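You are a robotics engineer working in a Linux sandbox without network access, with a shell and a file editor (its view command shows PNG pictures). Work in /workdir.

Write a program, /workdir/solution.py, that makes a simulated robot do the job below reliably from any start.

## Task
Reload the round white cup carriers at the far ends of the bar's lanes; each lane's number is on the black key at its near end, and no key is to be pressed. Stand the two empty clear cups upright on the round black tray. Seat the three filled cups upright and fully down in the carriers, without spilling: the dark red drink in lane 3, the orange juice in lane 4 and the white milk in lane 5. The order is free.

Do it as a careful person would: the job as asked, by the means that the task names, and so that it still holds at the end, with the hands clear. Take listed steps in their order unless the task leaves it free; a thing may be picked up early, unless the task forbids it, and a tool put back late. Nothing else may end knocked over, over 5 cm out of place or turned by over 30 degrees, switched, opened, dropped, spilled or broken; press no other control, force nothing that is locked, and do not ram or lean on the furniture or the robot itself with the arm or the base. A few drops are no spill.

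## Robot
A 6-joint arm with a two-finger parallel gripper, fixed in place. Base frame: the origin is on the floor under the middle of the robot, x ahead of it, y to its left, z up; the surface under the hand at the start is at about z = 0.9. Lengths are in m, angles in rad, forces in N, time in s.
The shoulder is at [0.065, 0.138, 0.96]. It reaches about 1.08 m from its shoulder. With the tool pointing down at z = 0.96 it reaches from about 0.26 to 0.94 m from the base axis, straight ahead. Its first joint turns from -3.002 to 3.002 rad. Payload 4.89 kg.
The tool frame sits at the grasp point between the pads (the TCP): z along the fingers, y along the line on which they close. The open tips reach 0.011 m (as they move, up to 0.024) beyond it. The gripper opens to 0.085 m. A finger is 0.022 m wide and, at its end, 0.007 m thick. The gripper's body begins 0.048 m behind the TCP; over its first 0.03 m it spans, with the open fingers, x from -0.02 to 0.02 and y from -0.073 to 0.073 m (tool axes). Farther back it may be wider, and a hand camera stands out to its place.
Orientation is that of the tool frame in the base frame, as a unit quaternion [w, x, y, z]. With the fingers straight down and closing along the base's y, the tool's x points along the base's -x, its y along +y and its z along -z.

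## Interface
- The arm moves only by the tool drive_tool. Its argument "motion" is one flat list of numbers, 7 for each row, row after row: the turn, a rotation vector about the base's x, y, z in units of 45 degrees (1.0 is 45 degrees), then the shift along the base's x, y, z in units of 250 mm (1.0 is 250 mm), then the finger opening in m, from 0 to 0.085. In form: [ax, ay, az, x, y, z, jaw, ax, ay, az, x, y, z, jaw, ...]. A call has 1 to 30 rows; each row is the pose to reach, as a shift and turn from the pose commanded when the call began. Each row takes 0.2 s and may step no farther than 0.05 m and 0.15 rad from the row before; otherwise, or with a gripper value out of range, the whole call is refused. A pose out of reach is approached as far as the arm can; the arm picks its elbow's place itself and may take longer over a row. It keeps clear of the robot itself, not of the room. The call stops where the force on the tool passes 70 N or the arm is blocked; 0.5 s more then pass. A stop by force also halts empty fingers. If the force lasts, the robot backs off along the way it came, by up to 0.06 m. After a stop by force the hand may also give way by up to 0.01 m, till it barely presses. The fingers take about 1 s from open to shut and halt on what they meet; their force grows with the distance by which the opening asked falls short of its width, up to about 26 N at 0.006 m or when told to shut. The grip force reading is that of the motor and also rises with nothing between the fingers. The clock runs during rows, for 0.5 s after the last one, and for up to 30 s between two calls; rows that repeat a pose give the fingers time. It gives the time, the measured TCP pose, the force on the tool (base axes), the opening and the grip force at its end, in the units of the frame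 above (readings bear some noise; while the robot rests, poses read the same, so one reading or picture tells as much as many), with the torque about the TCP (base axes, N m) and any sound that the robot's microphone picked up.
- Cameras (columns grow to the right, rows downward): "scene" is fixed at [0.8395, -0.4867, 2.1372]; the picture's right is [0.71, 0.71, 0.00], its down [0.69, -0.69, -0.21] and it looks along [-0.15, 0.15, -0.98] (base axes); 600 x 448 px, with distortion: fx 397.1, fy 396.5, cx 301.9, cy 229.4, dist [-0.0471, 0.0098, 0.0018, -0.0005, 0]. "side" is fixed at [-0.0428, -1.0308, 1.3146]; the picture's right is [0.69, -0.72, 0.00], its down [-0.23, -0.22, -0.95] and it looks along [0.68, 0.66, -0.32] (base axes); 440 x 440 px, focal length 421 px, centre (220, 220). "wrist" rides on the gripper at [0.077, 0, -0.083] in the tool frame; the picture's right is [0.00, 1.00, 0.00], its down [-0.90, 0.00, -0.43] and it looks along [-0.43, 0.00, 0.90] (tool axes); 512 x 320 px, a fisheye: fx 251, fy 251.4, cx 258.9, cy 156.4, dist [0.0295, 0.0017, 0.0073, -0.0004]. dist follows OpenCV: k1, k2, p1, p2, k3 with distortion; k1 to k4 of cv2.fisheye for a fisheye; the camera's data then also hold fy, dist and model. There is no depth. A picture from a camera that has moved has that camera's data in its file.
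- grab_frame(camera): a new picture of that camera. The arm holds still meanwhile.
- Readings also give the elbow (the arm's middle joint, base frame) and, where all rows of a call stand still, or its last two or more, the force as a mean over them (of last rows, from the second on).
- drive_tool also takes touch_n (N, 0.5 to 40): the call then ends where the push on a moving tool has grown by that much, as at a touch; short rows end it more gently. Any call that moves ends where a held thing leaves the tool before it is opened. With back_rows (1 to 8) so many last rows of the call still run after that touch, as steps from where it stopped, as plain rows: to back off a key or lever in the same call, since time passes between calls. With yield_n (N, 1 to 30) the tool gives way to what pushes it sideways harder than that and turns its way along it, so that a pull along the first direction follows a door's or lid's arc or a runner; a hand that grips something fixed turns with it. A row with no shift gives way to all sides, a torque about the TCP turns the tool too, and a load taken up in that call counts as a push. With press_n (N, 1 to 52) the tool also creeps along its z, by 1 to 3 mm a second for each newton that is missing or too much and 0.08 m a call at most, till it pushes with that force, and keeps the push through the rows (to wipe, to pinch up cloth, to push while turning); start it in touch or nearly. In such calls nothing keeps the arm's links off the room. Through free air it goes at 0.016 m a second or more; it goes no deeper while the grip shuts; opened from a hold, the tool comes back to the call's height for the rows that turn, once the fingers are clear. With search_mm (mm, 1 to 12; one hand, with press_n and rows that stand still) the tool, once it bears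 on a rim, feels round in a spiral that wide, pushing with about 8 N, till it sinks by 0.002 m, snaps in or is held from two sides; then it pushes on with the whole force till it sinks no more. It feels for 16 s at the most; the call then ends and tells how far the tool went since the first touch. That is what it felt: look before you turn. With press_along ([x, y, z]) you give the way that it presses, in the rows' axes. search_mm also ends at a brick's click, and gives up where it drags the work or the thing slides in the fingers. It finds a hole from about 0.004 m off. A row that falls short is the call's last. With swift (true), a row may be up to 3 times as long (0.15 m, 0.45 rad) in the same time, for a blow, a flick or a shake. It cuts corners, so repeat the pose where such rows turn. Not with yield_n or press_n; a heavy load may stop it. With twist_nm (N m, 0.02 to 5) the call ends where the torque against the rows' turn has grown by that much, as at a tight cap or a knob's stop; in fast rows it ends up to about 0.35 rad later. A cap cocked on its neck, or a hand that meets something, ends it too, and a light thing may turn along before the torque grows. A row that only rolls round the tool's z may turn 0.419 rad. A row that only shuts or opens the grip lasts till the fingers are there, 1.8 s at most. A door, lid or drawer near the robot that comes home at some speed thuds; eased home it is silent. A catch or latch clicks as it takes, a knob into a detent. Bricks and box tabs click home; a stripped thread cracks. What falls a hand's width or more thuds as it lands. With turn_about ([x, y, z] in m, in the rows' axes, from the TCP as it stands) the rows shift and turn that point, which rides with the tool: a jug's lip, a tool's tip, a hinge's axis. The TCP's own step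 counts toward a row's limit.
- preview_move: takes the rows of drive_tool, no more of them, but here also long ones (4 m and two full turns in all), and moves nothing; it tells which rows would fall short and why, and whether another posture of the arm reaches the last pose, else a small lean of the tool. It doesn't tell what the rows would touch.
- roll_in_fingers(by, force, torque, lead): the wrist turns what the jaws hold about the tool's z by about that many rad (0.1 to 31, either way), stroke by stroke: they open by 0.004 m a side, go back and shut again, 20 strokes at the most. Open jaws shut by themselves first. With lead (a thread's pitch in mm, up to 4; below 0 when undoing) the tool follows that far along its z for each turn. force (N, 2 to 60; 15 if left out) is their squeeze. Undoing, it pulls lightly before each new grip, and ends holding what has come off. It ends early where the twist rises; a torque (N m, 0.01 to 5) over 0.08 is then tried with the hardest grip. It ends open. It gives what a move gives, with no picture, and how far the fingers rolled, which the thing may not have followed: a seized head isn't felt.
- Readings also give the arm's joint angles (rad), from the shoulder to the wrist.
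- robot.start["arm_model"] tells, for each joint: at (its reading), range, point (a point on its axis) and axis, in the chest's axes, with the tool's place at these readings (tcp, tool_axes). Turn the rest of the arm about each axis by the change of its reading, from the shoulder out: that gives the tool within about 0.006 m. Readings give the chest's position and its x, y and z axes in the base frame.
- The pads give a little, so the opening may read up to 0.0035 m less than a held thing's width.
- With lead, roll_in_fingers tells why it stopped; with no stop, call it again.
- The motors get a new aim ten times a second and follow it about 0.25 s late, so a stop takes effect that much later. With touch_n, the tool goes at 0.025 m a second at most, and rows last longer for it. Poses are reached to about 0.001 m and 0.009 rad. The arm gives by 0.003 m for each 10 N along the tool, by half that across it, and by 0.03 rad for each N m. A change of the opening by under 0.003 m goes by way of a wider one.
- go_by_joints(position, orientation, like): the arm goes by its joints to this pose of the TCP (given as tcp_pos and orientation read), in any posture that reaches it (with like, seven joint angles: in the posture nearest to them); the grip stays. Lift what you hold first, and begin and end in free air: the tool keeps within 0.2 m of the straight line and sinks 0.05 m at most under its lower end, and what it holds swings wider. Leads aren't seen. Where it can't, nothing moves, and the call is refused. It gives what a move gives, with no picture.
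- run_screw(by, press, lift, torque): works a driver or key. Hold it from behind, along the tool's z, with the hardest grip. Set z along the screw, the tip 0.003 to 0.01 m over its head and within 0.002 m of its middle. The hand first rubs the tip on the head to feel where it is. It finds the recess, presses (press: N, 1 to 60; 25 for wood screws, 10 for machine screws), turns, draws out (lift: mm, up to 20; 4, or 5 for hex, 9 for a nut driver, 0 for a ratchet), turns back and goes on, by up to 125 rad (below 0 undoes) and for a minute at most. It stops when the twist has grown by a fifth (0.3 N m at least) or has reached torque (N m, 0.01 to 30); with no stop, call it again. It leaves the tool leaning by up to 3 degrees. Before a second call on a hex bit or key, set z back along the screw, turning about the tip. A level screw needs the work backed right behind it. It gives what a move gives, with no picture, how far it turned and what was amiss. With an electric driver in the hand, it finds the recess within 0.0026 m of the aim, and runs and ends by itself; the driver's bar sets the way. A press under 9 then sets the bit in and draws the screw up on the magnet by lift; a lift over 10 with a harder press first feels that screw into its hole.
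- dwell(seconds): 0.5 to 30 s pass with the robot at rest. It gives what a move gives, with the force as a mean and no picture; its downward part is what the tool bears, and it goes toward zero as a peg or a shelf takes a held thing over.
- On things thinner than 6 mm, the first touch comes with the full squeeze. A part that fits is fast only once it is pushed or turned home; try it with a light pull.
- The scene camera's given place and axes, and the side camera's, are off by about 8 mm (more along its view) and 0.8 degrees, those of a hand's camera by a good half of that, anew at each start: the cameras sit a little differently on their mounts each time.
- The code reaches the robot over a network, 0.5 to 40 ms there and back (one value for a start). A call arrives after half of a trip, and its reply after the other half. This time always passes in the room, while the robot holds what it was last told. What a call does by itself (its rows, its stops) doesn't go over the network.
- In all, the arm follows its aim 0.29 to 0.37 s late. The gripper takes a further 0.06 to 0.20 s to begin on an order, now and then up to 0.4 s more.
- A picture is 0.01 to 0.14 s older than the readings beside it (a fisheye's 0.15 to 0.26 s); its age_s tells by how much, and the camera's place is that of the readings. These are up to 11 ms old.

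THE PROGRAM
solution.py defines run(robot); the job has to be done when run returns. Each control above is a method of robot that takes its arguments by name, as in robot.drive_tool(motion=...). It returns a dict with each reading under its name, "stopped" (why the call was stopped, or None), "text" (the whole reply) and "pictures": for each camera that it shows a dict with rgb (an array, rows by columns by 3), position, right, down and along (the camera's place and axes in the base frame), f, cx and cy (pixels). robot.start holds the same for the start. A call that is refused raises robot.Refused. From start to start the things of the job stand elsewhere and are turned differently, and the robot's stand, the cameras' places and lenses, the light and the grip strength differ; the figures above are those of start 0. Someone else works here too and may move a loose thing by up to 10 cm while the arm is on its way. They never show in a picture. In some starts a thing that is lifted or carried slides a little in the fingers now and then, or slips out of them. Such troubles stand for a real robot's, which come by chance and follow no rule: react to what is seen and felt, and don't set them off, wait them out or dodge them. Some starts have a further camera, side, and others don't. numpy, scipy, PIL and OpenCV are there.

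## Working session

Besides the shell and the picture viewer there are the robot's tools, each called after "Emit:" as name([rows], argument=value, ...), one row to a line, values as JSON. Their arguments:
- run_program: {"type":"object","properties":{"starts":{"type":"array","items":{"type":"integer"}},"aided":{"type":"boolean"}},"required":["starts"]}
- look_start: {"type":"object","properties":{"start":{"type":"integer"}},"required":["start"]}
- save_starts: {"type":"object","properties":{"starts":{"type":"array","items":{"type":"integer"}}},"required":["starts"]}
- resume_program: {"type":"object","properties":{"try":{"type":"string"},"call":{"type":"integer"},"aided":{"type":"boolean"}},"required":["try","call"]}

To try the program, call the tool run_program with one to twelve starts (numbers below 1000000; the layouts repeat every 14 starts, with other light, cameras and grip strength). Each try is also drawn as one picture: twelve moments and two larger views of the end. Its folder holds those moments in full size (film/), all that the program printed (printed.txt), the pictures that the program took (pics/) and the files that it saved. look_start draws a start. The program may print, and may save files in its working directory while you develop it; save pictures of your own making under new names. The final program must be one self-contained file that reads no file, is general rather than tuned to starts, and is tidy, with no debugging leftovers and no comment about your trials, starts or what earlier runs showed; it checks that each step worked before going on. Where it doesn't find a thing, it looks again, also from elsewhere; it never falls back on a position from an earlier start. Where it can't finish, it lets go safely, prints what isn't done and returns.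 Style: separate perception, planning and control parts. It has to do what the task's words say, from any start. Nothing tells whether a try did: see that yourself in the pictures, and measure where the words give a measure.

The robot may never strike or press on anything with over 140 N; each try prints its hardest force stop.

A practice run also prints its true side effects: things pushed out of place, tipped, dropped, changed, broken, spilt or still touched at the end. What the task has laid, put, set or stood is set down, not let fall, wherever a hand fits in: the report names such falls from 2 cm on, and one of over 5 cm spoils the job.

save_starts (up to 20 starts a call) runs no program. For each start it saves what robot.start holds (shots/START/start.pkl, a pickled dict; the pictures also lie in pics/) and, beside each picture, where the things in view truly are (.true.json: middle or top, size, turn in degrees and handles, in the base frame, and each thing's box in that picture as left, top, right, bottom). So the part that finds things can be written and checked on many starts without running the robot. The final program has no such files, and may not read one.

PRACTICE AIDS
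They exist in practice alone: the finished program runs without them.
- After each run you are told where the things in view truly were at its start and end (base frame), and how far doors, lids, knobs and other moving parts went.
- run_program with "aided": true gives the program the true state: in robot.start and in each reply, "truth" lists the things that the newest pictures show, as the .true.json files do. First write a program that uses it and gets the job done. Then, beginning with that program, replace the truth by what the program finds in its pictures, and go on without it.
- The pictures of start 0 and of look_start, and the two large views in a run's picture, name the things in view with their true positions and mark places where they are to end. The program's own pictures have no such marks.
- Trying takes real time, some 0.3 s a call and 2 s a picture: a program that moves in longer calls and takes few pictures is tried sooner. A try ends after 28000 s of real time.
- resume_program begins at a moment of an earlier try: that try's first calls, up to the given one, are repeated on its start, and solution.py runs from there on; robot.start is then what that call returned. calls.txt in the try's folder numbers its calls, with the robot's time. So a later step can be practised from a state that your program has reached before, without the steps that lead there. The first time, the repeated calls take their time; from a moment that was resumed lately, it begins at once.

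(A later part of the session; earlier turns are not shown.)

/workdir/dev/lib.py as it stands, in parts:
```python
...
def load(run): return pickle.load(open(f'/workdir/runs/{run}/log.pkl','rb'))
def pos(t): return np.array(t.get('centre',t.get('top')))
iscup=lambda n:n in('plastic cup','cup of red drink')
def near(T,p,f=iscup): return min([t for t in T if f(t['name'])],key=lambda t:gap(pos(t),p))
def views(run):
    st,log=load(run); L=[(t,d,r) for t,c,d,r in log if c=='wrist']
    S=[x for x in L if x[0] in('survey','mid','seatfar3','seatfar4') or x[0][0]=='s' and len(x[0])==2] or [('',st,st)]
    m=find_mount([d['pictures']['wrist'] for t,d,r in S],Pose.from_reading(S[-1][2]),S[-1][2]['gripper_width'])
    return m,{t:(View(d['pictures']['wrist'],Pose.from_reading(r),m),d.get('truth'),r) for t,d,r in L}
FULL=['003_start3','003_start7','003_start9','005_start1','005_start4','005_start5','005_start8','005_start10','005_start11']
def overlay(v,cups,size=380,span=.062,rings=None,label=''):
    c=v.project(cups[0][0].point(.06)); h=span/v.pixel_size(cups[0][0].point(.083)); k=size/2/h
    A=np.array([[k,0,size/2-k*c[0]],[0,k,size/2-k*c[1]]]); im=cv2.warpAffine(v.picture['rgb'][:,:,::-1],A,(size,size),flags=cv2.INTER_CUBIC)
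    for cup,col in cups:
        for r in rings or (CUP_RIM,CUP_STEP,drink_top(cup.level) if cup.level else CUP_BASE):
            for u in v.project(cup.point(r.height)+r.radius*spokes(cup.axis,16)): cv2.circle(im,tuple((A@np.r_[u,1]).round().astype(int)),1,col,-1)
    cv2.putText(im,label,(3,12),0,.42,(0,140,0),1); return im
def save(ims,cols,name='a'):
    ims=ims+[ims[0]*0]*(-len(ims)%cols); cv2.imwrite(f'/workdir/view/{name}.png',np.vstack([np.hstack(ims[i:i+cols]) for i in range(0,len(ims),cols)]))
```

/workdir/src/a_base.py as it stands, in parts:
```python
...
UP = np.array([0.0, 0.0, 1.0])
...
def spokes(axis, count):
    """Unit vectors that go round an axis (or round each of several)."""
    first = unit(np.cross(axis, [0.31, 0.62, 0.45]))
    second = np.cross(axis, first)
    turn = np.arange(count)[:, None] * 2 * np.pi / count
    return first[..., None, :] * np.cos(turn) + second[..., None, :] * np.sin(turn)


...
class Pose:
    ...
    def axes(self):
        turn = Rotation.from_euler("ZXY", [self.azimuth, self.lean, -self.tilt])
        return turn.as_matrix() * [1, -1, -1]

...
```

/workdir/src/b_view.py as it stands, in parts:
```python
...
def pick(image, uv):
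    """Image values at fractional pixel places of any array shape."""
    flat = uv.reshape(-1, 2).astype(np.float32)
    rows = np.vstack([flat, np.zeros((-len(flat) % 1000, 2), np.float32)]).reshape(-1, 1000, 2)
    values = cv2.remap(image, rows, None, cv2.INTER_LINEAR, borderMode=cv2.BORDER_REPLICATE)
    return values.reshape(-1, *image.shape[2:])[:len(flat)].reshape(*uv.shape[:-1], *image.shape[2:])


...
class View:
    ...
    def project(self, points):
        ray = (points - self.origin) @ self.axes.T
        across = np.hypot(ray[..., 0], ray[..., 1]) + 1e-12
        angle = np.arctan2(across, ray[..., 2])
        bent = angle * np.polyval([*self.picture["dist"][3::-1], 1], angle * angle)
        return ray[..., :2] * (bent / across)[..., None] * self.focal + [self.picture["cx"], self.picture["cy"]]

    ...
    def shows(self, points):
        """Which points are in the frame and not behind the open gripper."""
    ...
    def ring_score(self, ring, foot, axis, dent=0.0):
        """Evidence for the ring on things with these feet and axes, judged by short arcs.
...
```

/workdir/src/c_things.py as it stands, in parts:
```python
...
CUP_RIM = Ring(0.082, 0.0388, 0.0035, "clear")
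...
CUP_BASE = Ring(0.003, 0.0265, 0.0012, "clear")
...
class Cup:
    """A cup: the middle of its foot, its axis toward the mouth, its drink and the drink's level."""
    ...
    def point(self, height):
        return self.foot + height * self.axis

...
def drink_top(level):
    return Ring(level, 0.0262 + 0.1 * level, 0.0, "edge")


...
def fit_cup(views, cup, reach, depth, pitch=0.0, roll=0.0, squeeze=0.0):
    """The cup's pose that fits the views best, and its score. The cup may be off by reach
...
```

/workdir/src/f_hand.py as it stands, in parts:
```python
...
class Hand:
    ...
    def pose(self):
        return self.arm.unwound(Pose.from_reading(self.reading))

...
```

```bash
cd /workdir && cat src/e_plan.py src/f_hand.py
```

```text
# ------------------------------------------------------------------ planning

GRIP_HEIGHT = 0.058  # of the TCP over a held cup's foot
CARRY_Z = COUNTER_Z + 0.165  # a held cup's foot clears the rims of standing cups
FAR_LOOK, NEAR_LOOK = 0.15, 0.07  # how far the tool stands back from a grasp to look
AMPLE, SCANT = 0.015, 0.002  # clearances
GRIP_TILTS = rad([42, 44, 40, 46, 38, 48, 50, 52, 54, 56])
SIDES = rad([12, 6, 20, 0, 30, -10, 40, -20, 50, 60, 70])  # of the tool's azimuth from the bearing

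# Balls round the open gripper and the camera: tool x, y, z and radius.
HAND_BALLS = np.array(
    [[0, 0, z, 0.042] for z in (-0.11, -0.15, -0.2, -0.26)]
    + [[0, y, -0.066, 0.022] for y in (-0.052, -0.026, 0, 0.026, 0.052)]
    + [[0, s * y, z, r] for s in (-1, 1) for y, z, r in ((0.056, -0.04, 0.017), (0.048, -0.018, 0.012), (0.046, 0.002, 0.011))]
    + [[0.077, 0, -0.095, 0.025], [0.045, 0, -0.11, 0.025]])


class Arm:
    """The arm's reach and body in closed form, from the lengths in the start's arm model."""

    def __init__(self, start):
        model, axes = start["arm_model"], np.array(start["chest axes"])
        joints = np.array(model["point"]) @ axes + start["chest position"]
        tcp = np.array(model["tcp"]) @ axes + start["chest position"]
        ways = np.array(model["axis"]) @ axes
        self.root = joints[0]
        self.upper = np.linalg.norm(np.cross(joints[3] - joints[1], ways[1]))
        self.fore = np.linalg.norm(np.cross(joints[4] - joints[3], ways[1]))
        self.hand = (tcp - joints[5]) @ ways[6]
        self.link = abs((tcp - joints[5]) @ ways[5])
        self.offset = (tcp - self.hand * ways[6] - self.root) @ ways[1]
        self.roll_limit = model["range"][6][1] - 0.04

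    def bearing(self, point):
        return np.arctan2(point[1] - self.root[1], point[0] - self.root[0])

    def swing(self, pose):
        """The first joint's angle."""
        wrist = pose.p - self.hand * pose.axes[:, 2]
        return self.bearing(wrist) - np.arcsin(min(self.offset / gap(wrist, self.root), 1))

    def unwound(self, pose):
        """The pose with its azimuth in the one turn that the last joint covers."""
        swing = self.swing(pose)
        return replace(pose, azimuth=swing + (pose.azimuth - swing) % (2 * np.pi))

    def body(self, pose, spare):
        """Balls (x, y, z, radius) round arm and hand, or None where the pose is not within
        reach with so much to spare."""
        x, _, z = pose.axes.T
        wrist, across = pose.p - self.hand * z, heading(self.swing(pose) + np.pi / 2)
        outward = np.cross(z, across)
        knuckle = wrist - self.link * unit(outward)
        line = knuckle - self.offset * across - self.root
        span = np.linalg.norm(line)
        if (not 0.25 < span < self.upper + self.fore - spare or gap(wrist, self.root) < 0.26
                or np.linalg.norm(outward) < 0.25 or np.arccos(np.clip(-x @ unit(outward), -1, 1)) > self.roll_limit):
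            return None
        along = (span ** 2 + self.upper ** 2 - self.fore ** 2) / (2 * span)
        elbow = self.root + along * unit(line) + np.sqrt(self.upper ** 2 - along ** 2) * np.cross(unit(line), across)
        shoulder = self.root + self.offset * across
        limbs = [(0.6 * shoulder + 0.4 * (elbow + self.offset * across), elbow + self.offset * across, 0.055),
                 (elbow + self.offset * across, elbow, 0.06), (elbow, self.root + line, 0.045),
                 (self.root + line, knuckle, 0.045), (knuckle - 0.022 * unit(outward), wrist, 0.045)]
        balls = [np.c_[np.linspace(a, b, 7), np.full(7, radius)] for a, b, radius in limbs]
        return np.vstack([*balls, np.c_[pose.p + HAND_BALLS[:, :3] @ pose.axes.T, HAND_BALLS[:, 3]]])

    def raised(self, pose, z):
        """The pose at that height at least, drawn in toward the base till it is in easy reach."""
        pose = replace(pose, p=at_height(pose.p, max(pose.p[2], z)))
        drawn = (pose.shifted(-step * heading(self.bearing(pose.p))) for step in np.arange(0, 0.3, 0.01))
        return next((p for p in drawn if self.body(p, 0.012) is not None), pose)


@dataclass
class World:
    """What is known of the bar and the things on it."""
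    forward: np.ndarray = None  # along the lanes, away from the robot
    edge: np.ndarray = None  # a point of the counter's near edge
    seats: dict = field(default_factory=dict)  # by lane number
    tray: np.ndarray = None
    cups: dict = field(default_factory=dict)  # by name

    def on_tray(self, cup):
        return gap(cup.foot, self.tray) < TRAY_RIM.radius - 0.035

    def in_place(self, cup):
        if cup.drink:
            return gap(cup.point(CUP_RIM.height), self.seats[LANE_OF[cup.drink]]) < 0.006 and cup.lean < rad(6)
        return self.on_tray(cup) and cup.lean < rad(10)

    def posts(self, without=None):
        """Upright posts (x, y, top, radius) that stand for the cups and the tray's rim."""
        posts = [[*cup.point(height)[:2], COUNTER_Z + 0.086, 0.041] for name, cup in self.cups.items()
                 if name != without for height in (0.02, 0.075)]
        if self.tray is not None:
            posts += [[*p[:2], COUNTER_Z + 0.024, 0.005] for p in self.tray + 0.171 * spokes(UP, 72)]
        return np.reshape(posts, (-1, 4))


def grasp_pose(cup, azimuth, tilt):
    """The pose in which the pads pinch an upright cup just under its step."""
    return Pose(cup.point(GRIP_HEIGHT) - 0.003 * heading(azimuth), azimuth, tilt)


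class Planner:
    """Chooses tool poses that are in reach and keep the arm clear of what the world holds."""

    def __init__(self, arm, world):
        self.arm, self.world = arm, world

    def room(self, poses, posts, spare=0.012):
        """The least clearance in these poses; -1 where one lacks the spare reach or would
        swing the shoulder into the counter."""
        least = 1.0
        for pose in poses:
            balls = self.arm.body(pose, spare)
            shoulder_end = self.arm.root + 0.208 * heading(self.arm.swing(pose) + np.pi / 2)
            if balls is None or self.world.edge is not None and (shoulder_end - self.world.edge) @ self.world.forward > 0:
                return -1.0
            beside = (gap(balls[:, None], posts) - posts[:, 3]).clip(0)
            above = (balls[:, None, 2] - posts[:, 2]).clip(0)
            least = min(least, (balls[:, 2] - balls[:, 3]).min() - TRAY_Z,
                        (np.hypot(beside, above) - balls[:, 3:]).min(initial=1.0))
        return least

    def choose(self, options):
        """From (room, option) pairs in order of liking, the first with ample room, else the roomiest."""
        best = (-1.0, None)
        for room, option in options:
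            if room >= AMPLE:
                return AMPLE, option
            if room > best[0] + 0.001:
                best = (room, option)
        return best

    def azimuths(self, point):
        return self.arm.bearing(point) + SIDES

    def look(self, point, back):
        """A pose from which to look at a cup's place on the counter."""
        cup, posts = Cup(at_height(point, COUNTER_Z)), self.world.posts()
        poses = (grasp_pose(cup, azimuth, tilt).backed(back + more) for more in (0, 0.05, 0.1, 0.2)
                 for tilt in rad([42, 50, 30, 56, 15, 0]) for azimuth in self.azimuths(point))
        return self.choose((self.room([pose], posts), pose) for pose in poses)[1]

    def key_look(self, key):
        """A pose from which to read a key, which then shows between the fingers."""
        bearing, posts = self.arm.bearing(key), self.world.posts()
        poses = (Pose(at_height(key + out * heading(bearing), COUNTER_Z + 0.11), bearing + side, tilt)
                 for out in (0, 0.04, 0.08) for tilt in rad([0, 20, 40]) for side in SIDES)
        return self.choose((self.room([pose], posts), pose) for pose in poses)[1]

    def grasp(self, name, foot, tilt):
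        """The room and the pose for the hand at this tilt round the named cup, standing there."""
        posts = self.world.posts(name)
        poses = (grasp_pose(Cup(foot), azimuth, tilt) for azimuth in self.azimuths(foot))
        return self.choose((self.room([pose, pose.backed(0.035), pose.shifted(0.03 * UP)], posts), pose) for pose in poses)

    def transfer(self, name, goal):
        """The room and the grasp for taking the named cup to a goal, which takes the same tilt."""
        def option(tilt):
            room, pose = self.grasp(name, self.world.cups[name].foot, tilt)
            return min(room, self.grasp(name, goal, tilt)[0]), pose

        return self.choose(option(tilt) for tilt in GRIP_TILTS)

    def placing(self, name, held, pose, goal):
        """The room and the tool pose that stand the cup, as it is held in this pose, on the
        goal: upright, or as nearly so as the arm's reach allows."""
        posts = self.world.posts(name)
        x, y, z = held.axis @ pose.axes

        def option(azimuth, tilt):
            turned = Pose(pose.p, azimuth, tilt, -np.arcsin(y))
            down = turned.shifted(goal - held.carried(pose, turned).foot)
            return self.room([down, down.backed(0.035), down.shifted(0.02 * UP)], posts, 0.005), down

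        for error in rad([0, 2, -2, 4, -4, 6, -6, 9, -9]):
            room, down = self.choose(option(azimuth, np.arctan2(x, -z) + error) for azimuth in self.azimuths(goal))
            if room > SCANT:
                return room, down
        return -1.0, None

    def lying_grasps(self, name):
        """Grasps of the named lying cup, with the closing line across it. First come those
        from its mouth's side that can stand it up; the others can only lay it elsewhere."""
        cup, posts = self.world.cups[name], self.world.posts(name)
        mouthward = np.arctan2(cup.axis[1], cup.axis[0])
        ways = [(mouthward, tilt, lean) for tilt in (-34, -27, -20, -12) for lean in (0, 15, -15, 28, -28)]
        ways += [(mouthward + turn, tilt, lean) for lean in (0, 15, -15, 28, -28)
                 for tilt in (0, 20, -20, 38, -38) for turn in (0, np.pi)]
        for azimuth, tilt, lean in ways:
            pose = Pose(cup.point(GRIP_HEIGHT - 0.003), azimuth, rad(tilt), rad(lean)).backed(0.004)
            if self.room([pose, pose.backed(0.035), pose.backed(NEAR_LOOK), pose.shifted(0.03 * UP)], posts) > 0:
                yield self.arm.unwound(pose)

    def laying(self, name, held, pose):
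        """A tool pose that lays the held cup on the tray with its mouth toward the robot."""
        posts = self.world.posts(name)

        def option(spot, side):
            mouthward = self.arm.bearing(spot) + np.pi + side
            turned = replace(pose, azimuth=pose.azimuth + mouthward - np.arctan2(held.axis[1], held.axis[0]), lean=0.0)
            middle = held.carried(pose, turned).point(LYING_MIDDLE)
            down = self.arm.unwound(turned.shifted(at_height(spot, TRAY_Z + LYING_RADIUS) - middle))
            return self.room([down, down.backed(NEAR_LOOK), down.shifted(0.03 * UP)], posts), down

        spots = sorted(self.tray_spots(name), key=lambda spot: gap(spot, self.world.tray))
        return self.choose(option(spot, side) for spot in spots for side in rad([0, 25, -25, 50, -50]))

    def tray_spots(self, name):
        """Free places on the tray for the named cup. Those that leave the tray's other half
        free, stand far from the drinks and are near the robot come first."""
        tray, others = self.world.tray, [cup for key, cup in self.world.cups.items() if key != name]
        spots = [p for radius in (0.07, 0.1, 0.035) for p in tray + radius * spokes(UP, 16)]

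        def liking(spot):
            apart = min([gap(spot, cup.point(height)) for cup in others for height in (0, 0.08)] + [0.15])
            return 3 * apart - abs(gap(spot, tray) - 0.07) - 0.5 * max(gap(spot, self.arm.root) - 0.75, 0), apart

        return [spot for spot in sorted(spots, key=liking, reverse=True) if liking(spot)[1] > 0.1]

    def goal(self, name, tilt=GRIP_TILTS[0]):
        """Where the named cup's foot is to stand."""
        cup = self.world.cups[name]
        if cup.drink:
            return self.world.seats[LANE_OF[cup.drink]]
        return self.choose((self.grasp(name, spot, tilt)[0], spot) for spot in self.tray_spots(name))[1]

    def next_cup(self, names):
        """The cup to move next: its goal is free and the arm has room. Those bound farthest
        go first, since they need the flattest grip."""
        def option(name):
            goal = self.goal(name)
            taken = goal is None or any(gap(cup.foot, goal) < 0.07 for key, cup in self.world.cups.items() if key != name)
            return -1.0 if taken else self.transfer(name, goal)[0], name

        def distance(name):
            drink = self.world.cups[name].drink
            return gap(self.world.seats[LANE_OF[drink]], self.arm.root) if drink else 0

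        return self.choose(option(name) for name in sorted(names, key=distance, reverse=True))


# ------------------------------------------------------------------ control

OPEN = 0.085
GRIP_STEP = 0.0032  # smaller changes of the opening go by way of a wider one
GRIP_FIRM, GRIP_WEAK, GRIP_NONE = 6.0, 4.5, 1.0  # N; the cups crack at about 20


class Trouble(Exception):
    """A step did not work out."""


class Dropped(Trouble):
    """The cup has left the fingers."""


class Hand:
    """Moves the tool and the fingers and takes the wrist camera's pictures."""

    def __init__(self, robot, arm):
        self.robot, self.arm = robot, arm
        self.reading = robot.start
        self.opening, self.holding = OPEN, False
        self.mount = np.zeros(4)

    @property
    def pose(self):
        return self.arm.unwound(Pose.from_reading(self.reading))

    @property
    def squeeze(self):
        return self.reading["grip_force"]

    def look(self):
        return View(self.robot.grab_frame(camera="wrist")["pictures"]["wrist"], self.pose, self.mount)

    def drive(self, poses, touch=None):
        """One call through these poses. Tells whether it ended at a touch of so many newtons."""
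        start = self.pose
        rows = [[*Rotation.from_matrix(pose.axes @ start.axes.T).as_rotvec() / rad(45),
                 *(pose.p - start.p) / 0.25, self.opening] for pose in poses + poses[-1:] * 2]
        options = {"touch_n": touch} if touch else {}
        self.reading = self.robot.drive_tool(motion=np.ravel(rows).tolist(), **options)
        stopped = self.reading["stopped"] or ""
        if self.holding and ("left the tool" in stopped or self.squeeze < GRIP_NONE):
            self.holding = False
            raise Dropped("a cup slipped out of the fingers")
        if stopped and not (touch and "as much as was asked" in stopped):
            raise Trouble(f"a move ended early: {stopped}")
        return bool(stopped)

    def move(self, goal, step=0.015, curved=False, touch=None):
        """Goes to the goal with a soft start and end, straight or round the base. Tells
        whether it ended at a touch."""
        start, goal, root = self.pose, self.arm.unwound(goal), self.arm.root
        ends = np.array([[*pose.p, pose.azimuth, pose.tilt, pose.lean, self.arm.bearing(pose.p), gap(pose.p, root)]
                         for pose in (start, goal)])

        def between(part):
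            x, y, z, azimuth, tilt, lean, bearing, radius = ends[0] + part * (ends[1] - ends[0])
            return Pose(at_height(root + radius * heading(bearing) if curved else (x, y), z), azimuth, tilt, lean)

        pace = max(np.linalg.norm(between(part + 0.1).p - between(part).p) for part in np.arange(10) / 10) * 10
        rows = max(pace / step, np.abs(ends[1] - ends[0])[3:6].sum() / 0.11, 1)
        legs = int(np.ceil(rows / (18 if self.holding else 25)))
        speeds = np.convolve(np.ones(int(np.ceil(rows / legs))), np.ones(3))
        for leg in range(legs):
            if self.drive([between((leg + part) / legs) for part in np.cumsum(speeds) / speeds.sum()], touch):
                return True
            if self.holding and self.squeeze < GRIP_WEAK:
                self.grip()
        if not touch and np.linalg.norm(self.pose.p - goal.p) > 0.015:
            raise Trouble("the arm fell short of a pose")
        return False

    def travel(self, goal):
        """Goes to the goal over the tops of the cups. Wide turns of the tool are made
        pointing down, where every azimuth is in reach."""
        start, goal = self.pose, self.arm.unwound(goal)
        if start.p[2] < CARRY_Z - 0.01:
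            self.move(self.arm.raised(start, CARRY_Z), 0.02)
        sides = [pose.azimuth - self.arm.bearing(pose.p) for pose in (start, goal)]
        if abs(sides[0] - sides[1]) > rad(100) or start.tilt * goal.tilt < -0.05:
            for pose in (start, goal):
                bearing, radius = self.arm.bearing(pose.p), np.clip(gap(pose.p, self.arm.root), 0.45, 0.75)
                middle = at_height(self.arm.root + radius * heading(bearing), max(CARRY_Z + 0.03, pose.p[2]))
                self.move(Pose(middle, pose.azimuth, 0.0), 0.04, curved=True)
        above = self.arm.raised(goal, CARRY_Z)
        self.move(above, 0.04, curved=True)
        if np.linalg.norm(above.p - goal.p) > 0.001:
            self.move(goal, 0.02)

    def set_opening(self, opening):
        self.opening = opening
        self.drive([self.pose])

    def grip(self):
        """Shuts step by step till the cup is held firmly but far from cracking."""
        self.opening = min(self.opening, 0.0766)
        while self.squeeze < GRIP_FIRM and self.opening > 0.06:
            self.set_opening(self.opening - GRIP_STEP)
        self.holding = self.squeeze >= GRIP_NONE
        if not self.holding:
            raise Dropped("the fingers shut on nothing")

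    def release(self):
        self.holding = False
        self.set_opening(OPEN)

    def lower(self, depth):
        """Lowers the held cup by that much at most. Tells whether it touched down."""
        return self.move(self.pose.shifted(-depth * UP), 0.002 if depth < 0.03 else 0.004, touch=2.5)
```

```bash
cd /workdir && cat src/g_job.py
```

```text
# ------------------------------------------------------------------ the job

# Tours of high views: the TCP's distance from the base, bearing in degrees, height over the
# counter and the tool's tilt in degrees. Each further tour is made only if things are missing.
TOURS = [
    [(0.42, 40, 0.3, 20), (0.72, 30, 0.27, 42), (0.72, 8, 0.27, 42), (0.72, -17, 0.27, 42),
     (0.72, -42, 0.27, 42), (0.42, -38, 0.3, 20), (0.42, 0, 0.3, 20)],
    [(0.4, 20, 0.22, 10), (0.55, 55, 0.22, 15), (0.82, 38, 0.2, 42), (0.85, 20, 0.2, 42), (0.85, -4, 0.2, 42),
     (0.85, -28, 0.2, 42), (0.78, -47, 0.25, 42), (0.58, -28, 0.25, 25), (0.4, -20, 0.22, 10)],
]
EMPTIES = ("first empty cup", "second empty cup")


class Job:
    def __init__(self, robot):
        self.arm, self.world = Arm(robot.start), World()
        self.hand, self.plan = Hand(robot, self.arm), Planner(self.arm, self.world)
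        self.done = set()
        self.held = None  # the cup's name, the cup as last seen in the fingers and the pose then

    # -- finding things

    def view_of(self, point, back=FAR_LOOK):
        pose = self.plan.look(point, back)
        if pose is None:
            raise Trouble("a place can't be looked at")
        self.hand.travel(pose)
        return self.hand.look()

    def tour(self, stops):
        """Pictures from these high poses; they also tell how the camera sits on its mount."""
        views = []
        for radius, bearing, height, tilt in stops:
            place = at_height(self.arm.root + radius * heading(rad(bearing)), COUNTER_Z + height)
            self.hand.travel(Pose(place, rad(bearing), rad(tilt)))
            views.append(self.hand.look())
        self.hand.mount = find_mount([view.picture for view in views], views[-1].pose, self.hand.reading["gripper_width"])
        return [View(view.picture, view.pose, self.hand.mount) for view in views]

    def survey(self):
        world, views, ahead = self.world, [], self.arm.root + [0.55, 0, 0]
        for stops in TOURS:
            views += self.tour(stops)
            if world.tray is None:
                world.tray = find_tray(views, ahead, 1.0)
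            if len(world.seats) < len(LANE_OF):
                for lane, key in self.read_keys(key_row(views, ahead, 0.8)).items():
                    if lane in LANE_OF.values():
                        self.find_carrier(lane, carrier_spots(views, key, world.forward))
            for spot in cup_spots(views, ahead, 0.95):
                known = [cup.foot for cup in world.cups.values()] + list(world.seats.values())
                if len(world.cups) < len(LANE_OF) + len(EMPTIES) and all(gap(spot, p) > 0.09 for p in known):
                    self.note_cups(self.view_of(spot), spot)
            if world.tray is not None and len(world.seats) == len(LANE_OF) and len(world.cups) == len(LANE_OF) + len(EMPTIES):
                return
        if world.tray is None:
            raise Trouble("the tray was not found")

    def read_keys(self, row):
        """Lane number to key. Also finds the lanes' direction and the counter's edge."""
        if len(row) < 2:
            return {}
        across = np.linalg.svd(row - np.mean(row, 0))[2][0]
        forward = np.cross(across, UP) * np.sign(np.cross(across, UP) @ (row[0] - self.arm.root))
        readings = []
        for key in sorted(row, key=lambda key: gap(key, self.arm.root)):
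            pose = self.plan.key_look(key)
            if pose is None or set(LANE_OF.values()) <= set(number_keys(readings, forward)):
                continue
            self.hand.travel(pose)
            view = self.hand.look()
            scores = digit_scores(view, key, forward)
            if max(scores.values()) > 0.72:
                readings.append((key, scores))
                if self.world.edge is None:
                    self.world.forward, self.world.edge = forward, counter_edge(view, key, forward)
        return number_keys(readings, forward)

    def find_carrier(self, lane, spots):
        for spot in spots:
            view = self.view_of(spot, NEAR_LOOK + 0.02)
            seat, score = fit_carrier(view, spot, 0.02)
            if score > 0.25:
                self.world.seats[lane] = seat
                self.note_cups(view, seat, 0.03)
                return

    def note_cups(self, view, around, reach=0.1):
        """Adds the cups that this view shows round a place and that are not yet known."""
        cups = self.world.cups
        for cup in upright_cups(view, around, reach):
            name = cup.drink or next((name for name in EMPTIES if name not in cups), None)
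            if name and name not in cups and all(gap(cup.foot, other.foot) > 0.06 for other in cups.values()):
                cups[name] = cup

    def spot_again(self, name, view, reach):
        """Updates the named cup, and others that have moved, from a view. Tells whether the
        cup shows there upright."""
        cups, seen = self.world.cups, False
        for cup in upright_cups(view, cups[name].foot, reach):
            alike = [key for key in cups if cups[key].drink == cup.drink]
            key = min(alike, key=lambda key: gap(cups[key].foot, cup.foot), default=None)
            if key and gap(cups[key].foot, cup.foot) < reach:
                cups[key] = replace(cups[key], foot=cup.foot, axis=cup.axis)
                seen |= key == name
        return seen

    def search(self, name):
        """Looks for a cup that is not where it was, first there and then round about."""
        last = self.world.cups[name]
        outward = heading(self.arm.bearing(last.foot))
        aside = np.cross(UP, outward)
        for shift in (0 * UP, 0.13 * outward, -0.13 * outward, 0.17 * aside, -0.17 * aside):
            view = self.view_of(last.foot + shift, FAR_LOOK + 0.03)
            if self.spot_again(name, view, 0.3):
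                return
            lying = None if last.drink else lying_cup([view], last.foot + shift, 0.15, self.world.tray)
            if lying:
                self.world.cups[name] = lying
                return
        raise Trouble(f"the {name} was not found again")

    def check_tray(self, view):
        """Follows the tray, and what stands on it, if it has been moved. Tells whether it has."""
        world = self.world
        tray = find_tray([view], world.tray, 0.16)
        if tray is None or gap(tray, world.tray) < 0.015:
            return False
        for name, cup in world.cups.items():
            if world.on_tray(cup):
                world.cups[name] = replace(cup, foot=cup.foot + tray - world.tray)
        world.tray = tray
        return True

    def check_goal(self, name):
        """Looks at where the named cup is to go, with the hand still free."""
        world, drink = self.world, self.world.cups[name].drink
        if not drink:
            self.check_tray(self.view_of(world.tray, FAR_LOOK + 0.05))
            return
        lane = LANE_OF[drink]
        view = self.view_of(world.seats[lane], NEAR_LOOK)
        seat, score = fit_carrier(view, world.seats[lane], 0.015)
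        if score < 0.25 or fit_cup([view], Cup(seat), 0.004, 0.002)[1] > CUP_SEEN:
            raise Trouble(f"the carrier of lane {lane} is not seen to be free")
        world.seats[lane] = seat

    # -- handling cups

    def close_in(self, name, grasp):
        """From the far look into the grasp, checking the cup twice on the way; then grips it.
        Tells whether the cup was where it should be."""
        hand, cup = self.hand, self.world.cups[name]
        turn = 0.15 if cup.lean > rad(2) else 0
        for back, reach, touch in ((NEAR_LOOK, 0.012, None), (0, 0.006, 4)):
            if hand.move(grasp.backed(back), touch=touch):
                break
            seen, score = fit_cup([hand.look()], cup, reach, 0.006, turn, turn)
            if score < CUP_SEEN:
                break
            grasp, cup = grasp.shifted(seen.point(GRIP_HEIGHT) - cup.point(GRIP_HEIGHT)), seen
            self.world.cups[name] = cup
        else:
            if np.linalg.norm(grasp.p - hand.pose.p) > 0.0015:
                hand.move(grasp)
            self.held = (name, cup, hand.pose)
            hand.grip()
            return True
        hand.move(grasp.backed(NEAR_LOOK + 0.02))
        return False

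    def pick_upright(self, name):
        """Takes the named cup where it is now seen to stand. Tells whether it is held."""
        cups, goal = self.world.cups, self.plan.goal(name)
        for _ in range(3):
            room, grasp = self.plan.transfer(name, goal)
            if room < SCANT:
                raise Trouble(f"there is no room to take the {name}")
            self.hand.travel(grasp.backed(FAR_LOOK))
            before = cups[name]
            if not self.spot_again(name, self.hand.look(), 0.14):
                self.search(name)
                return False
            if gap(before.foot, cups[name].foot) < 0.015:
                if before.lean > rad(2):
                    cups[name] = before
                return self.close_in(name, grasp_pose(cups[name], grasp.azimuth, grasp.tilt))
        return False

    def pick_lying(self, name):
        """Takes the named lying cup so that it can be stood up, or else lays it down more
        handily. Tells whether it is held."""
        hand, cups = self.hand, self.world.cups
        grasp = next(self.plan.lying_grasps(name), None)
        if grasp is None:
            raise Trouble(f"the fallen {name} is out of reach")
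        before = cups[name]
        hand.travel(grasp.backed(FAR_LOOK))
        cups[name], score = fit_cup([hand.look()], before, 0.015, 0.006, 0.08, 0.15)
        if score < CUP_SEEN:
            self.search(name)
            return False
        if gap(cups[name].point(GRIP_HEIGHT), before.point(GRIP_HEIGHT)) > 0.01 or cups[name].axis @ before.axis < np.cos(0.1):
            return False
        if not self.close_in(name, grasp.shifted(cups[name].point(GRIP_HEIGHT) - before.point(GRIP_HEIGHT))):
            return False
        return True

    def cup_in_hand(self):
        """Sees how the cup now sits in the fingers."""
        name, cup, pose = self.held
        view, cup = self.hand.look(), cup.carried(pose, self.hand.pose)
        for reach in (0.006, 0.016):
            seen, score = fit_cup([view], cup, reach, reach + 0.002, 0.2, 0.04, self.hand.squeeze)
            if score > CUP_SEEN:
                cup = seen
                break
        self.held = (name, cup, view.pose)
        return view

    def placing(self, goal=None):
        """The pose that stands the held cup on the goal, or else on its own best one."""
        name, cup, pose = self.held
        goals = [goal] if goal is not None else [self.plan.goal(name)] if cup.drink else self.plan.tray_spots(name)
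        room, best = self.plan.choose((room, (goal, down)) for goal in goals
                                      for room, down in [self.plan.placing(name, cup, pose, goal)])
        if room < SCANT:
            raise Trouble(f"there is no room to set down the {name}")
        return best

    def set_down(self, goal=None):
        """Carries the held cup to its goal, lowers it till it touches, lets go and sees how it stands."""
        hand, (name, cup, _) = self.hand, self.held
        self.hand.move(hand.pose.shifted(0.02 * UP), 0.01)
        spot, down = self.placing(goal)
        if gap(down.p, hand.pose.p) > 0.03 or abs(down.tilt - hand.pose.tilt) > 0.25:
            hand.travel(self.arm.raised(down, CARRY_Z))
            if self.check_tray(self.cup_in_hand()) and goal is None:
                spot, down = self.placing()
                hand.travel(self.arm.raised(down, CARRY_Z))
            down = self.placing(spot)[1]
        for height in (0.035, 0.016):
            hand.move(self.arm.raised(down, down.p[2] + height))
            self.cup_in_hand()
            down = self.placing(spot)[1]
        hand.move(down.shifted(0.012 * UP))
        if not hand.lower(0.024):
            self.cup_in_hand()
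            if self.held[1].foot[2] > spot[2] + 0.004 and not hand.lower(0.02):
                raise Trouble(f"the {name} met nothing to stand on")
        self.let_go()

    def let_go(self):
        """Opens, backs off and notes how the cup stands."""
        hand, (name, cup, pose) = self.hand, self.held
        cup = self.world.cups[name] = replace(cup.carried(pose, hand.pose), axis=UP)
        hand.release()
        self.held, views = None, [hand.look()]
        for back in (NEAR_LOOK, FAR_LOOK - NEAR_LOOK):
            hand.move(hand.pose.backed(back))
            views.insert(0, hand.look())
        seen, score = fit_cup(views, cup, 0.012, 0.006, 0.2, 0.12)
        if score > CUP_SEEN:
            self.world.cups[name] = seen
            if self.world.in_place(seen):
                self.done.add(name)

    def put_back(self):
        """Frees the hand after a mishap; a held cup goes back to where it was taken from."""
        hand = self.hand
        if hand.holding:
            cup = self.world.cups[self.held[0]]
            try:
                self.set_down(cup.foot if cup.lean < rad(20) else None)
            except Dropped:
                pass
            except Trouble:
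                if hand.holding:
                    hand.lower(hand.pose.p[2] - COUNTER_Z - 0.03)
        hand.release()
        if hand.pose.p[2] < CARRY_Z - 0.04:
            hand.move(hand.pose.backed(NEAR_LOOK))

    def shift_cup(self, name):
        """One try at bringing the named cup to its place."""
        cup = self.world.cups[name]
        try:
            if cup.lean > rad(45):
                held = self.pick_lying(name)
            else:
                if gap(cup.foot, self.plan.goal(name)) > 0.03:
                    self.check_goal(name)
                held = self.pick_upright(name)
            if held:
                self.set_down()
        except Dropped as trouble:
            print(f"{name}: {trouble}")
            self.world.cups[name] = replace(cup, foot=at_height(self.hand.pose.p, COUNTER_Z), axis=UP)
            self.put_back()
            self.search(name)

    def work(self):
        self.survey()
        tries = {name: 0 for name in self.world.cups}
        while True:
            ready = [name for name, cup in self.world.cups.items() if name not in self.done and tries[name] < 8
                     and (not cup.drink or LANE_OF[cup.drink] in self.world.seats)]
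            name = self.plan.next_cup(ready)[1]
            if name is None:
                break
            tries[name] += 1
            try:
                self.shift_cup(name)
            except Trouble as trouble:
                print(f"{name}: {trouble}")
                tries[name] += 2
                self.put_back()


def run(robot):
    job = Job(robot)
    try:
        job.work()
    except (Trouble, robot.Refused) as trouble:
        print(f"Stopped: {trouble}")
        job.put_back()
    left = [name for name in (*EMPTIES, *LANE_OF) if name not in job.done]
    print("Not done: " + ", ".join(left) if left else "All cups are in place.")
```

```bash
cd /workdir && cat > dev/t13.py <<'E'
from lib import *
def feats(view,cup):
    pixels = view.rgb.reshape(-1, 3)
    white = np.median(pixels[pixels.sum(1) >= np.percentile(pixels.sum(1), 70)], 0)
    disc = cup.point(0.06) + np.linspace(0.004, 0.024, 6)[:, None, None] * spokes(UP, 24)
    c=pick(view.rgb, view.project(disc)).reshape(-1, 3)/white
    med=np.median(c,0); g=c.mean(1)
    levels = np.arange(0.05, 0.074, 0.001)
    tops = [view.ring_score(drink_top(level), cup.foot, UP) for level in levels]
    return np.r_[med,med[2]/med[0],(np.percentile(g,90)-np.percentile(g,10))/np.median(g),max(tops),levels[np.argmax(tops)],view.ring_score(CUP_BASE,cup.foot,UP)]
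rows=[]
for run in FULL:
    m,V=views(run)
    for tag,(v,T,r) in V.items():
        if tag.split('_')[0] in('far','hover','after') :
            for t in T:
                if not iscup(t['name']) or t['tilt']>3: continue
                p=pos(t); foot=p-[0,0,.041]
                if not v.shows(foot+.08*UP+.04*spokes(UP,8)).all() or np.linalg.norm(p-v.origin)>.45: continue
                cup,s=fit_cup([v],Cup(foot),.004,.003)
                rows.append((t['name'],round(foot[2],3),run,tag,np.linalg.norm(p-v.origin),s,feats(v,cup),{k:t[k] for k in t if k not in('centre','name','box','size','tilt','turn')}))
pickle.dump(rows,open('/tmp/rows.pkl','wb'))
print(rows[0])
E
cd dev && time python3 t13.py
```

```text
('plastic cup', np.float64(0.896), '003_start3', 'far_e5', np.float64(0.39265535063389007), np.float64(0.3418194908160237), array([0.696, 0.695, 0.721, 1.037, 0.61 , 0.366, 0.066, 0.147]), {'yaw': -90.0, 'foot_top_z': [0.895, 0.978]})
real	0m18.793s
user	0m17.958s
sys	0m0.962s
```

```bash
cd /workdir/dev && cat > t14.py <<'E'
import pickle,numpy as np
np.set_printoptions(precision=2,suppress=True,linewidth=170)
rows=pickle.load(open('/tmp/rows.pkl','rb'))
G={}
for n,z,run,tag,d,s,f,x in rows:
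    if f[3]<.6: k='red' if f[0]<.55 else 'juice'
    elif z>.902: k='tray'
    elif z>.898: k='milk'
    else: k='carrier-colourless'
    G.setdefault((k,n,z),[]).append((run,tag,d,s,f))
for k,L in G.items():
    A=np.array([np.r_[d,s,f] for _,_,d,s,f in L]); print(k,len(L)); print('  min',A.min(0)); print('  med',np.median(A,0)); print('  max',A.max(0))
for k,L in G.items():
    if k[0]=='carrier-colourless':
        for l in sorted(L,key=lambda l:l[4][4])[::3]: print(l[0],l[1],round(l[2],2),round(l[3],2),l[4])
E
python3 t14.py
```

```text
('carrier-colourless', 'plastic cup', np.float64(0.896)) 53
  min [0.21 0.12 0.58 0.56 0.59 0.98 0.04 0.33 0.05 0.  ]
  med [0.27 0.32 0.66 0.66 0.7  1.02 0.41 0.42 0.05 0.03]
  max [0.4  0.41 0.97 0.96 0.96 1.11 0.8  0.51 0.07 0.36]
('tray', 'plastic cup', np.float64(0.904)) 28
  min [0.2  0.28 0.25 0.23 0.21 0.87 0.3  0.43 0.07 0.07]
  med [0.22 0.69 0.3  0.29 0.29 0.96 0.5  0.58 0.07 0.51]
  max [0.43 0.83 0.4  0.4  0.41 1.04 0.81 0.69 0.07 0.8 ]
('red', 'cup of red drink', np.float64(0.9)) 19
  min [0.21 0.16 0.16 0.03 0.03 0.17 0.11 0.77 0.07 0.  ]
  med [0.27 0.22 0.17 0.04 0.04 0.2  0.13 0.86 0.07 0.  ]
  max [0.35 0.4  0.24 0.07 0.06 0.24 2.4  0.9  0.07 0.02]
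('red', 'cup of red drink', np.float64(0.896)) 12
  min [0.21 0.2  0.15 0.03 0.02 0.16 0.16 0.73 0.07 0.  ]
  med [0.22 0.31 0.18 0.04 0.03 0.19 0.2  0.88 0.07 0.01]
  max [0.36 0.39 0.22 0.16 0.13 0.59 2.62 0.9  0.07 0.06]
('juice', 'plastic cup', np.float64(0.9)) 29
  min [0.21 0.29 0.86 0.56 0.06 0.07 0.04 0.38 0.05 0.  ]
  med [0.27 0.4  0.95 0.6  0.09 0.09 0.08 0.49 0.06 0.02]
  max [0.42 0.58 1.03 0.69 0.37 0.4  0.92 0.56 0.06 0.13]
('milk', 'plastic cup', np.float64(0.9)) 30
  min [0.21 0.35 0.79 0.78 0.73 0.87 0.05 0.31 0.05 0.  ]
  med [0.27 0.46 0.9  0.88 0.83 0.91 0.09 0.42 0.06 0.01]
  max [0.39 0.58 1.26 1.23 1.16 0.94 0.52 0.64 0.07 0.2 ]
('juice', 'plastic cup', np.float64(0.896)) 9
  min [0.21 0.13 0.78 0.49 0.07 0.09 0.04 0.33 0.06 0.  ]
  med [0.22 0.21 0.84 0.53 0.09 0.1  0.04 0.46 0.06 0.01]
  max [0.23 0.28 0.87 0.56 0.11 0.12 0.05 0.55 0.06 0.03]
('carrier-colourless', 'cup of red drink', np.float64(0.896)) 2
  min [0.35 0.33 0.21 0.14 0.14 0.65 1.47 0.73 0.07 0.  ]
  med [0.35 0.37 0.23 0.16 0.15 0.66 1.63 0.76 0.07 0.  ]
  max [0.35 0.4  0.25 0.18 0.16 0.67 1.8  0.8  0.07 0.  ]
('milk', 'cup of red drink', np.float64(0.9)) 1
  min [0.42 0.44 0.26 0.17 0.16 0.63 1.46 0.77 0.07 0.  ]
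  med [0.42 0.44 0.26 0.17 0.16 0.63 1.46 0.77 0.07 0.  ]
  max [0.42 0.44 0.26 0.17 0.16 0.63 1.46 0.77 0.07 0.  ]
005_start5 after_f5 0.21 0.35 [0.97 0.96 0.96 0.99 0.04 0.5  0.06 0.  ]
005_start10 after_f5 0.22 0.35 [0.95 0.94 0.94 0.99 0.05 0.51 0.06 0.  ]
005_start4 after_f5 0.22 0.33 [0.91 0.91 0.92 1.   0.05 0.5  0.06 0.  ]
003_start9 far_e5 0.27 0.22 [0.71 0.69 0.69 0.98 0.33 0.39 0.06 0.07]
005_start8 hover_e5 0.23 0.32 [0.72 0.71 0.74 1.03 0.36 0.44 0.06 0.02]
003_start7 far_e5 0.27 0.33 [0.68 0.66 0.69 1.01 0.38 0.33 0.06 0.05]
003_start3 far_e5 0.27 0.27 [0.66 0.64 0.67 1.01 0.39 0.41 0.07 0.02]
005_start8 hover_e4 0.23 0.18 [0.66 0.67 0.72 1.09 0.4  0.42 0.05 0.02]
005_start1 hover_e5 0.21 0.4 [0.71 0.71 0.73 1.03 0.41 0.45 0.06 0.03]
005_start4 hover_e4 0.21 0.18 [0.64 0.65 0.71 1.11 0.42 0.48 0.05 0.  ]
005_start10 far_e4 0.28 0.18 [0.61 0.61 0.66 1.08 0.43 0.37 0.07 0.03]
005_start1 hover_e4 0.21 0.26 [0.65 0.66 0.71 1.08 0.43 0.43 0.05 0.03]
003_start3 far_e4 0.27 0.13 [0.62 0.63 0.67 1.07 0.44 0.34 0.07 0.05]
005_start5 hover_e4 0.21 0.23 [0.66 0.66 0.71 1.08 0.45 0.46 0.05 0.02]
003_start9 far_e4 0.27 0.18 [0.62 0.6  0.62 1.   0.47 0.4  0.05 0.08]
005_start11 far_e5 0.39 0.37 [0.67 0.67 0.7  1.04 0.62 0.43 0.05 0.21]
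005_start5 far_e5 0.39 0.36 [0.69 0.69 0.7  1.02 0.7  0.43 0.05 0.24]
005_start4 far_e5 0.39 0.34 [0.65 0.64 0.66 1.02 0.78 0.42 0.05 0.25]
003_start7 after_f4 0.35 0.33 [0.25 0.18 0.16 0.65 1.47 0.73 0.07 0.  ]
```

```bash
cd /workdir/dev && cat > t15.py <<'E'
from lib import *
ims=[]
for run,tag in [('003_start3','far_e4'),('005_start4','hover_e4'),('005_start8','hover_e4'),('003_start3','far_e5'),('005_start4','hover_e5'),('005_start8','far_f3')]:
    m,V=views(run); v,T,r=V[tag]
    t=near(T,v.pose.p+.15*v.pose.axes[:,2]) ; foot=pos(t)-[0,0,.041]
    ims.append(overlay(v,[(Cup(foot),(0,0,255))],rings=[CUP_RIM],span=.075,size=400,label=run+tag))
save(ims,3)
E
python3 t15.py
```

```text
(no output)
```

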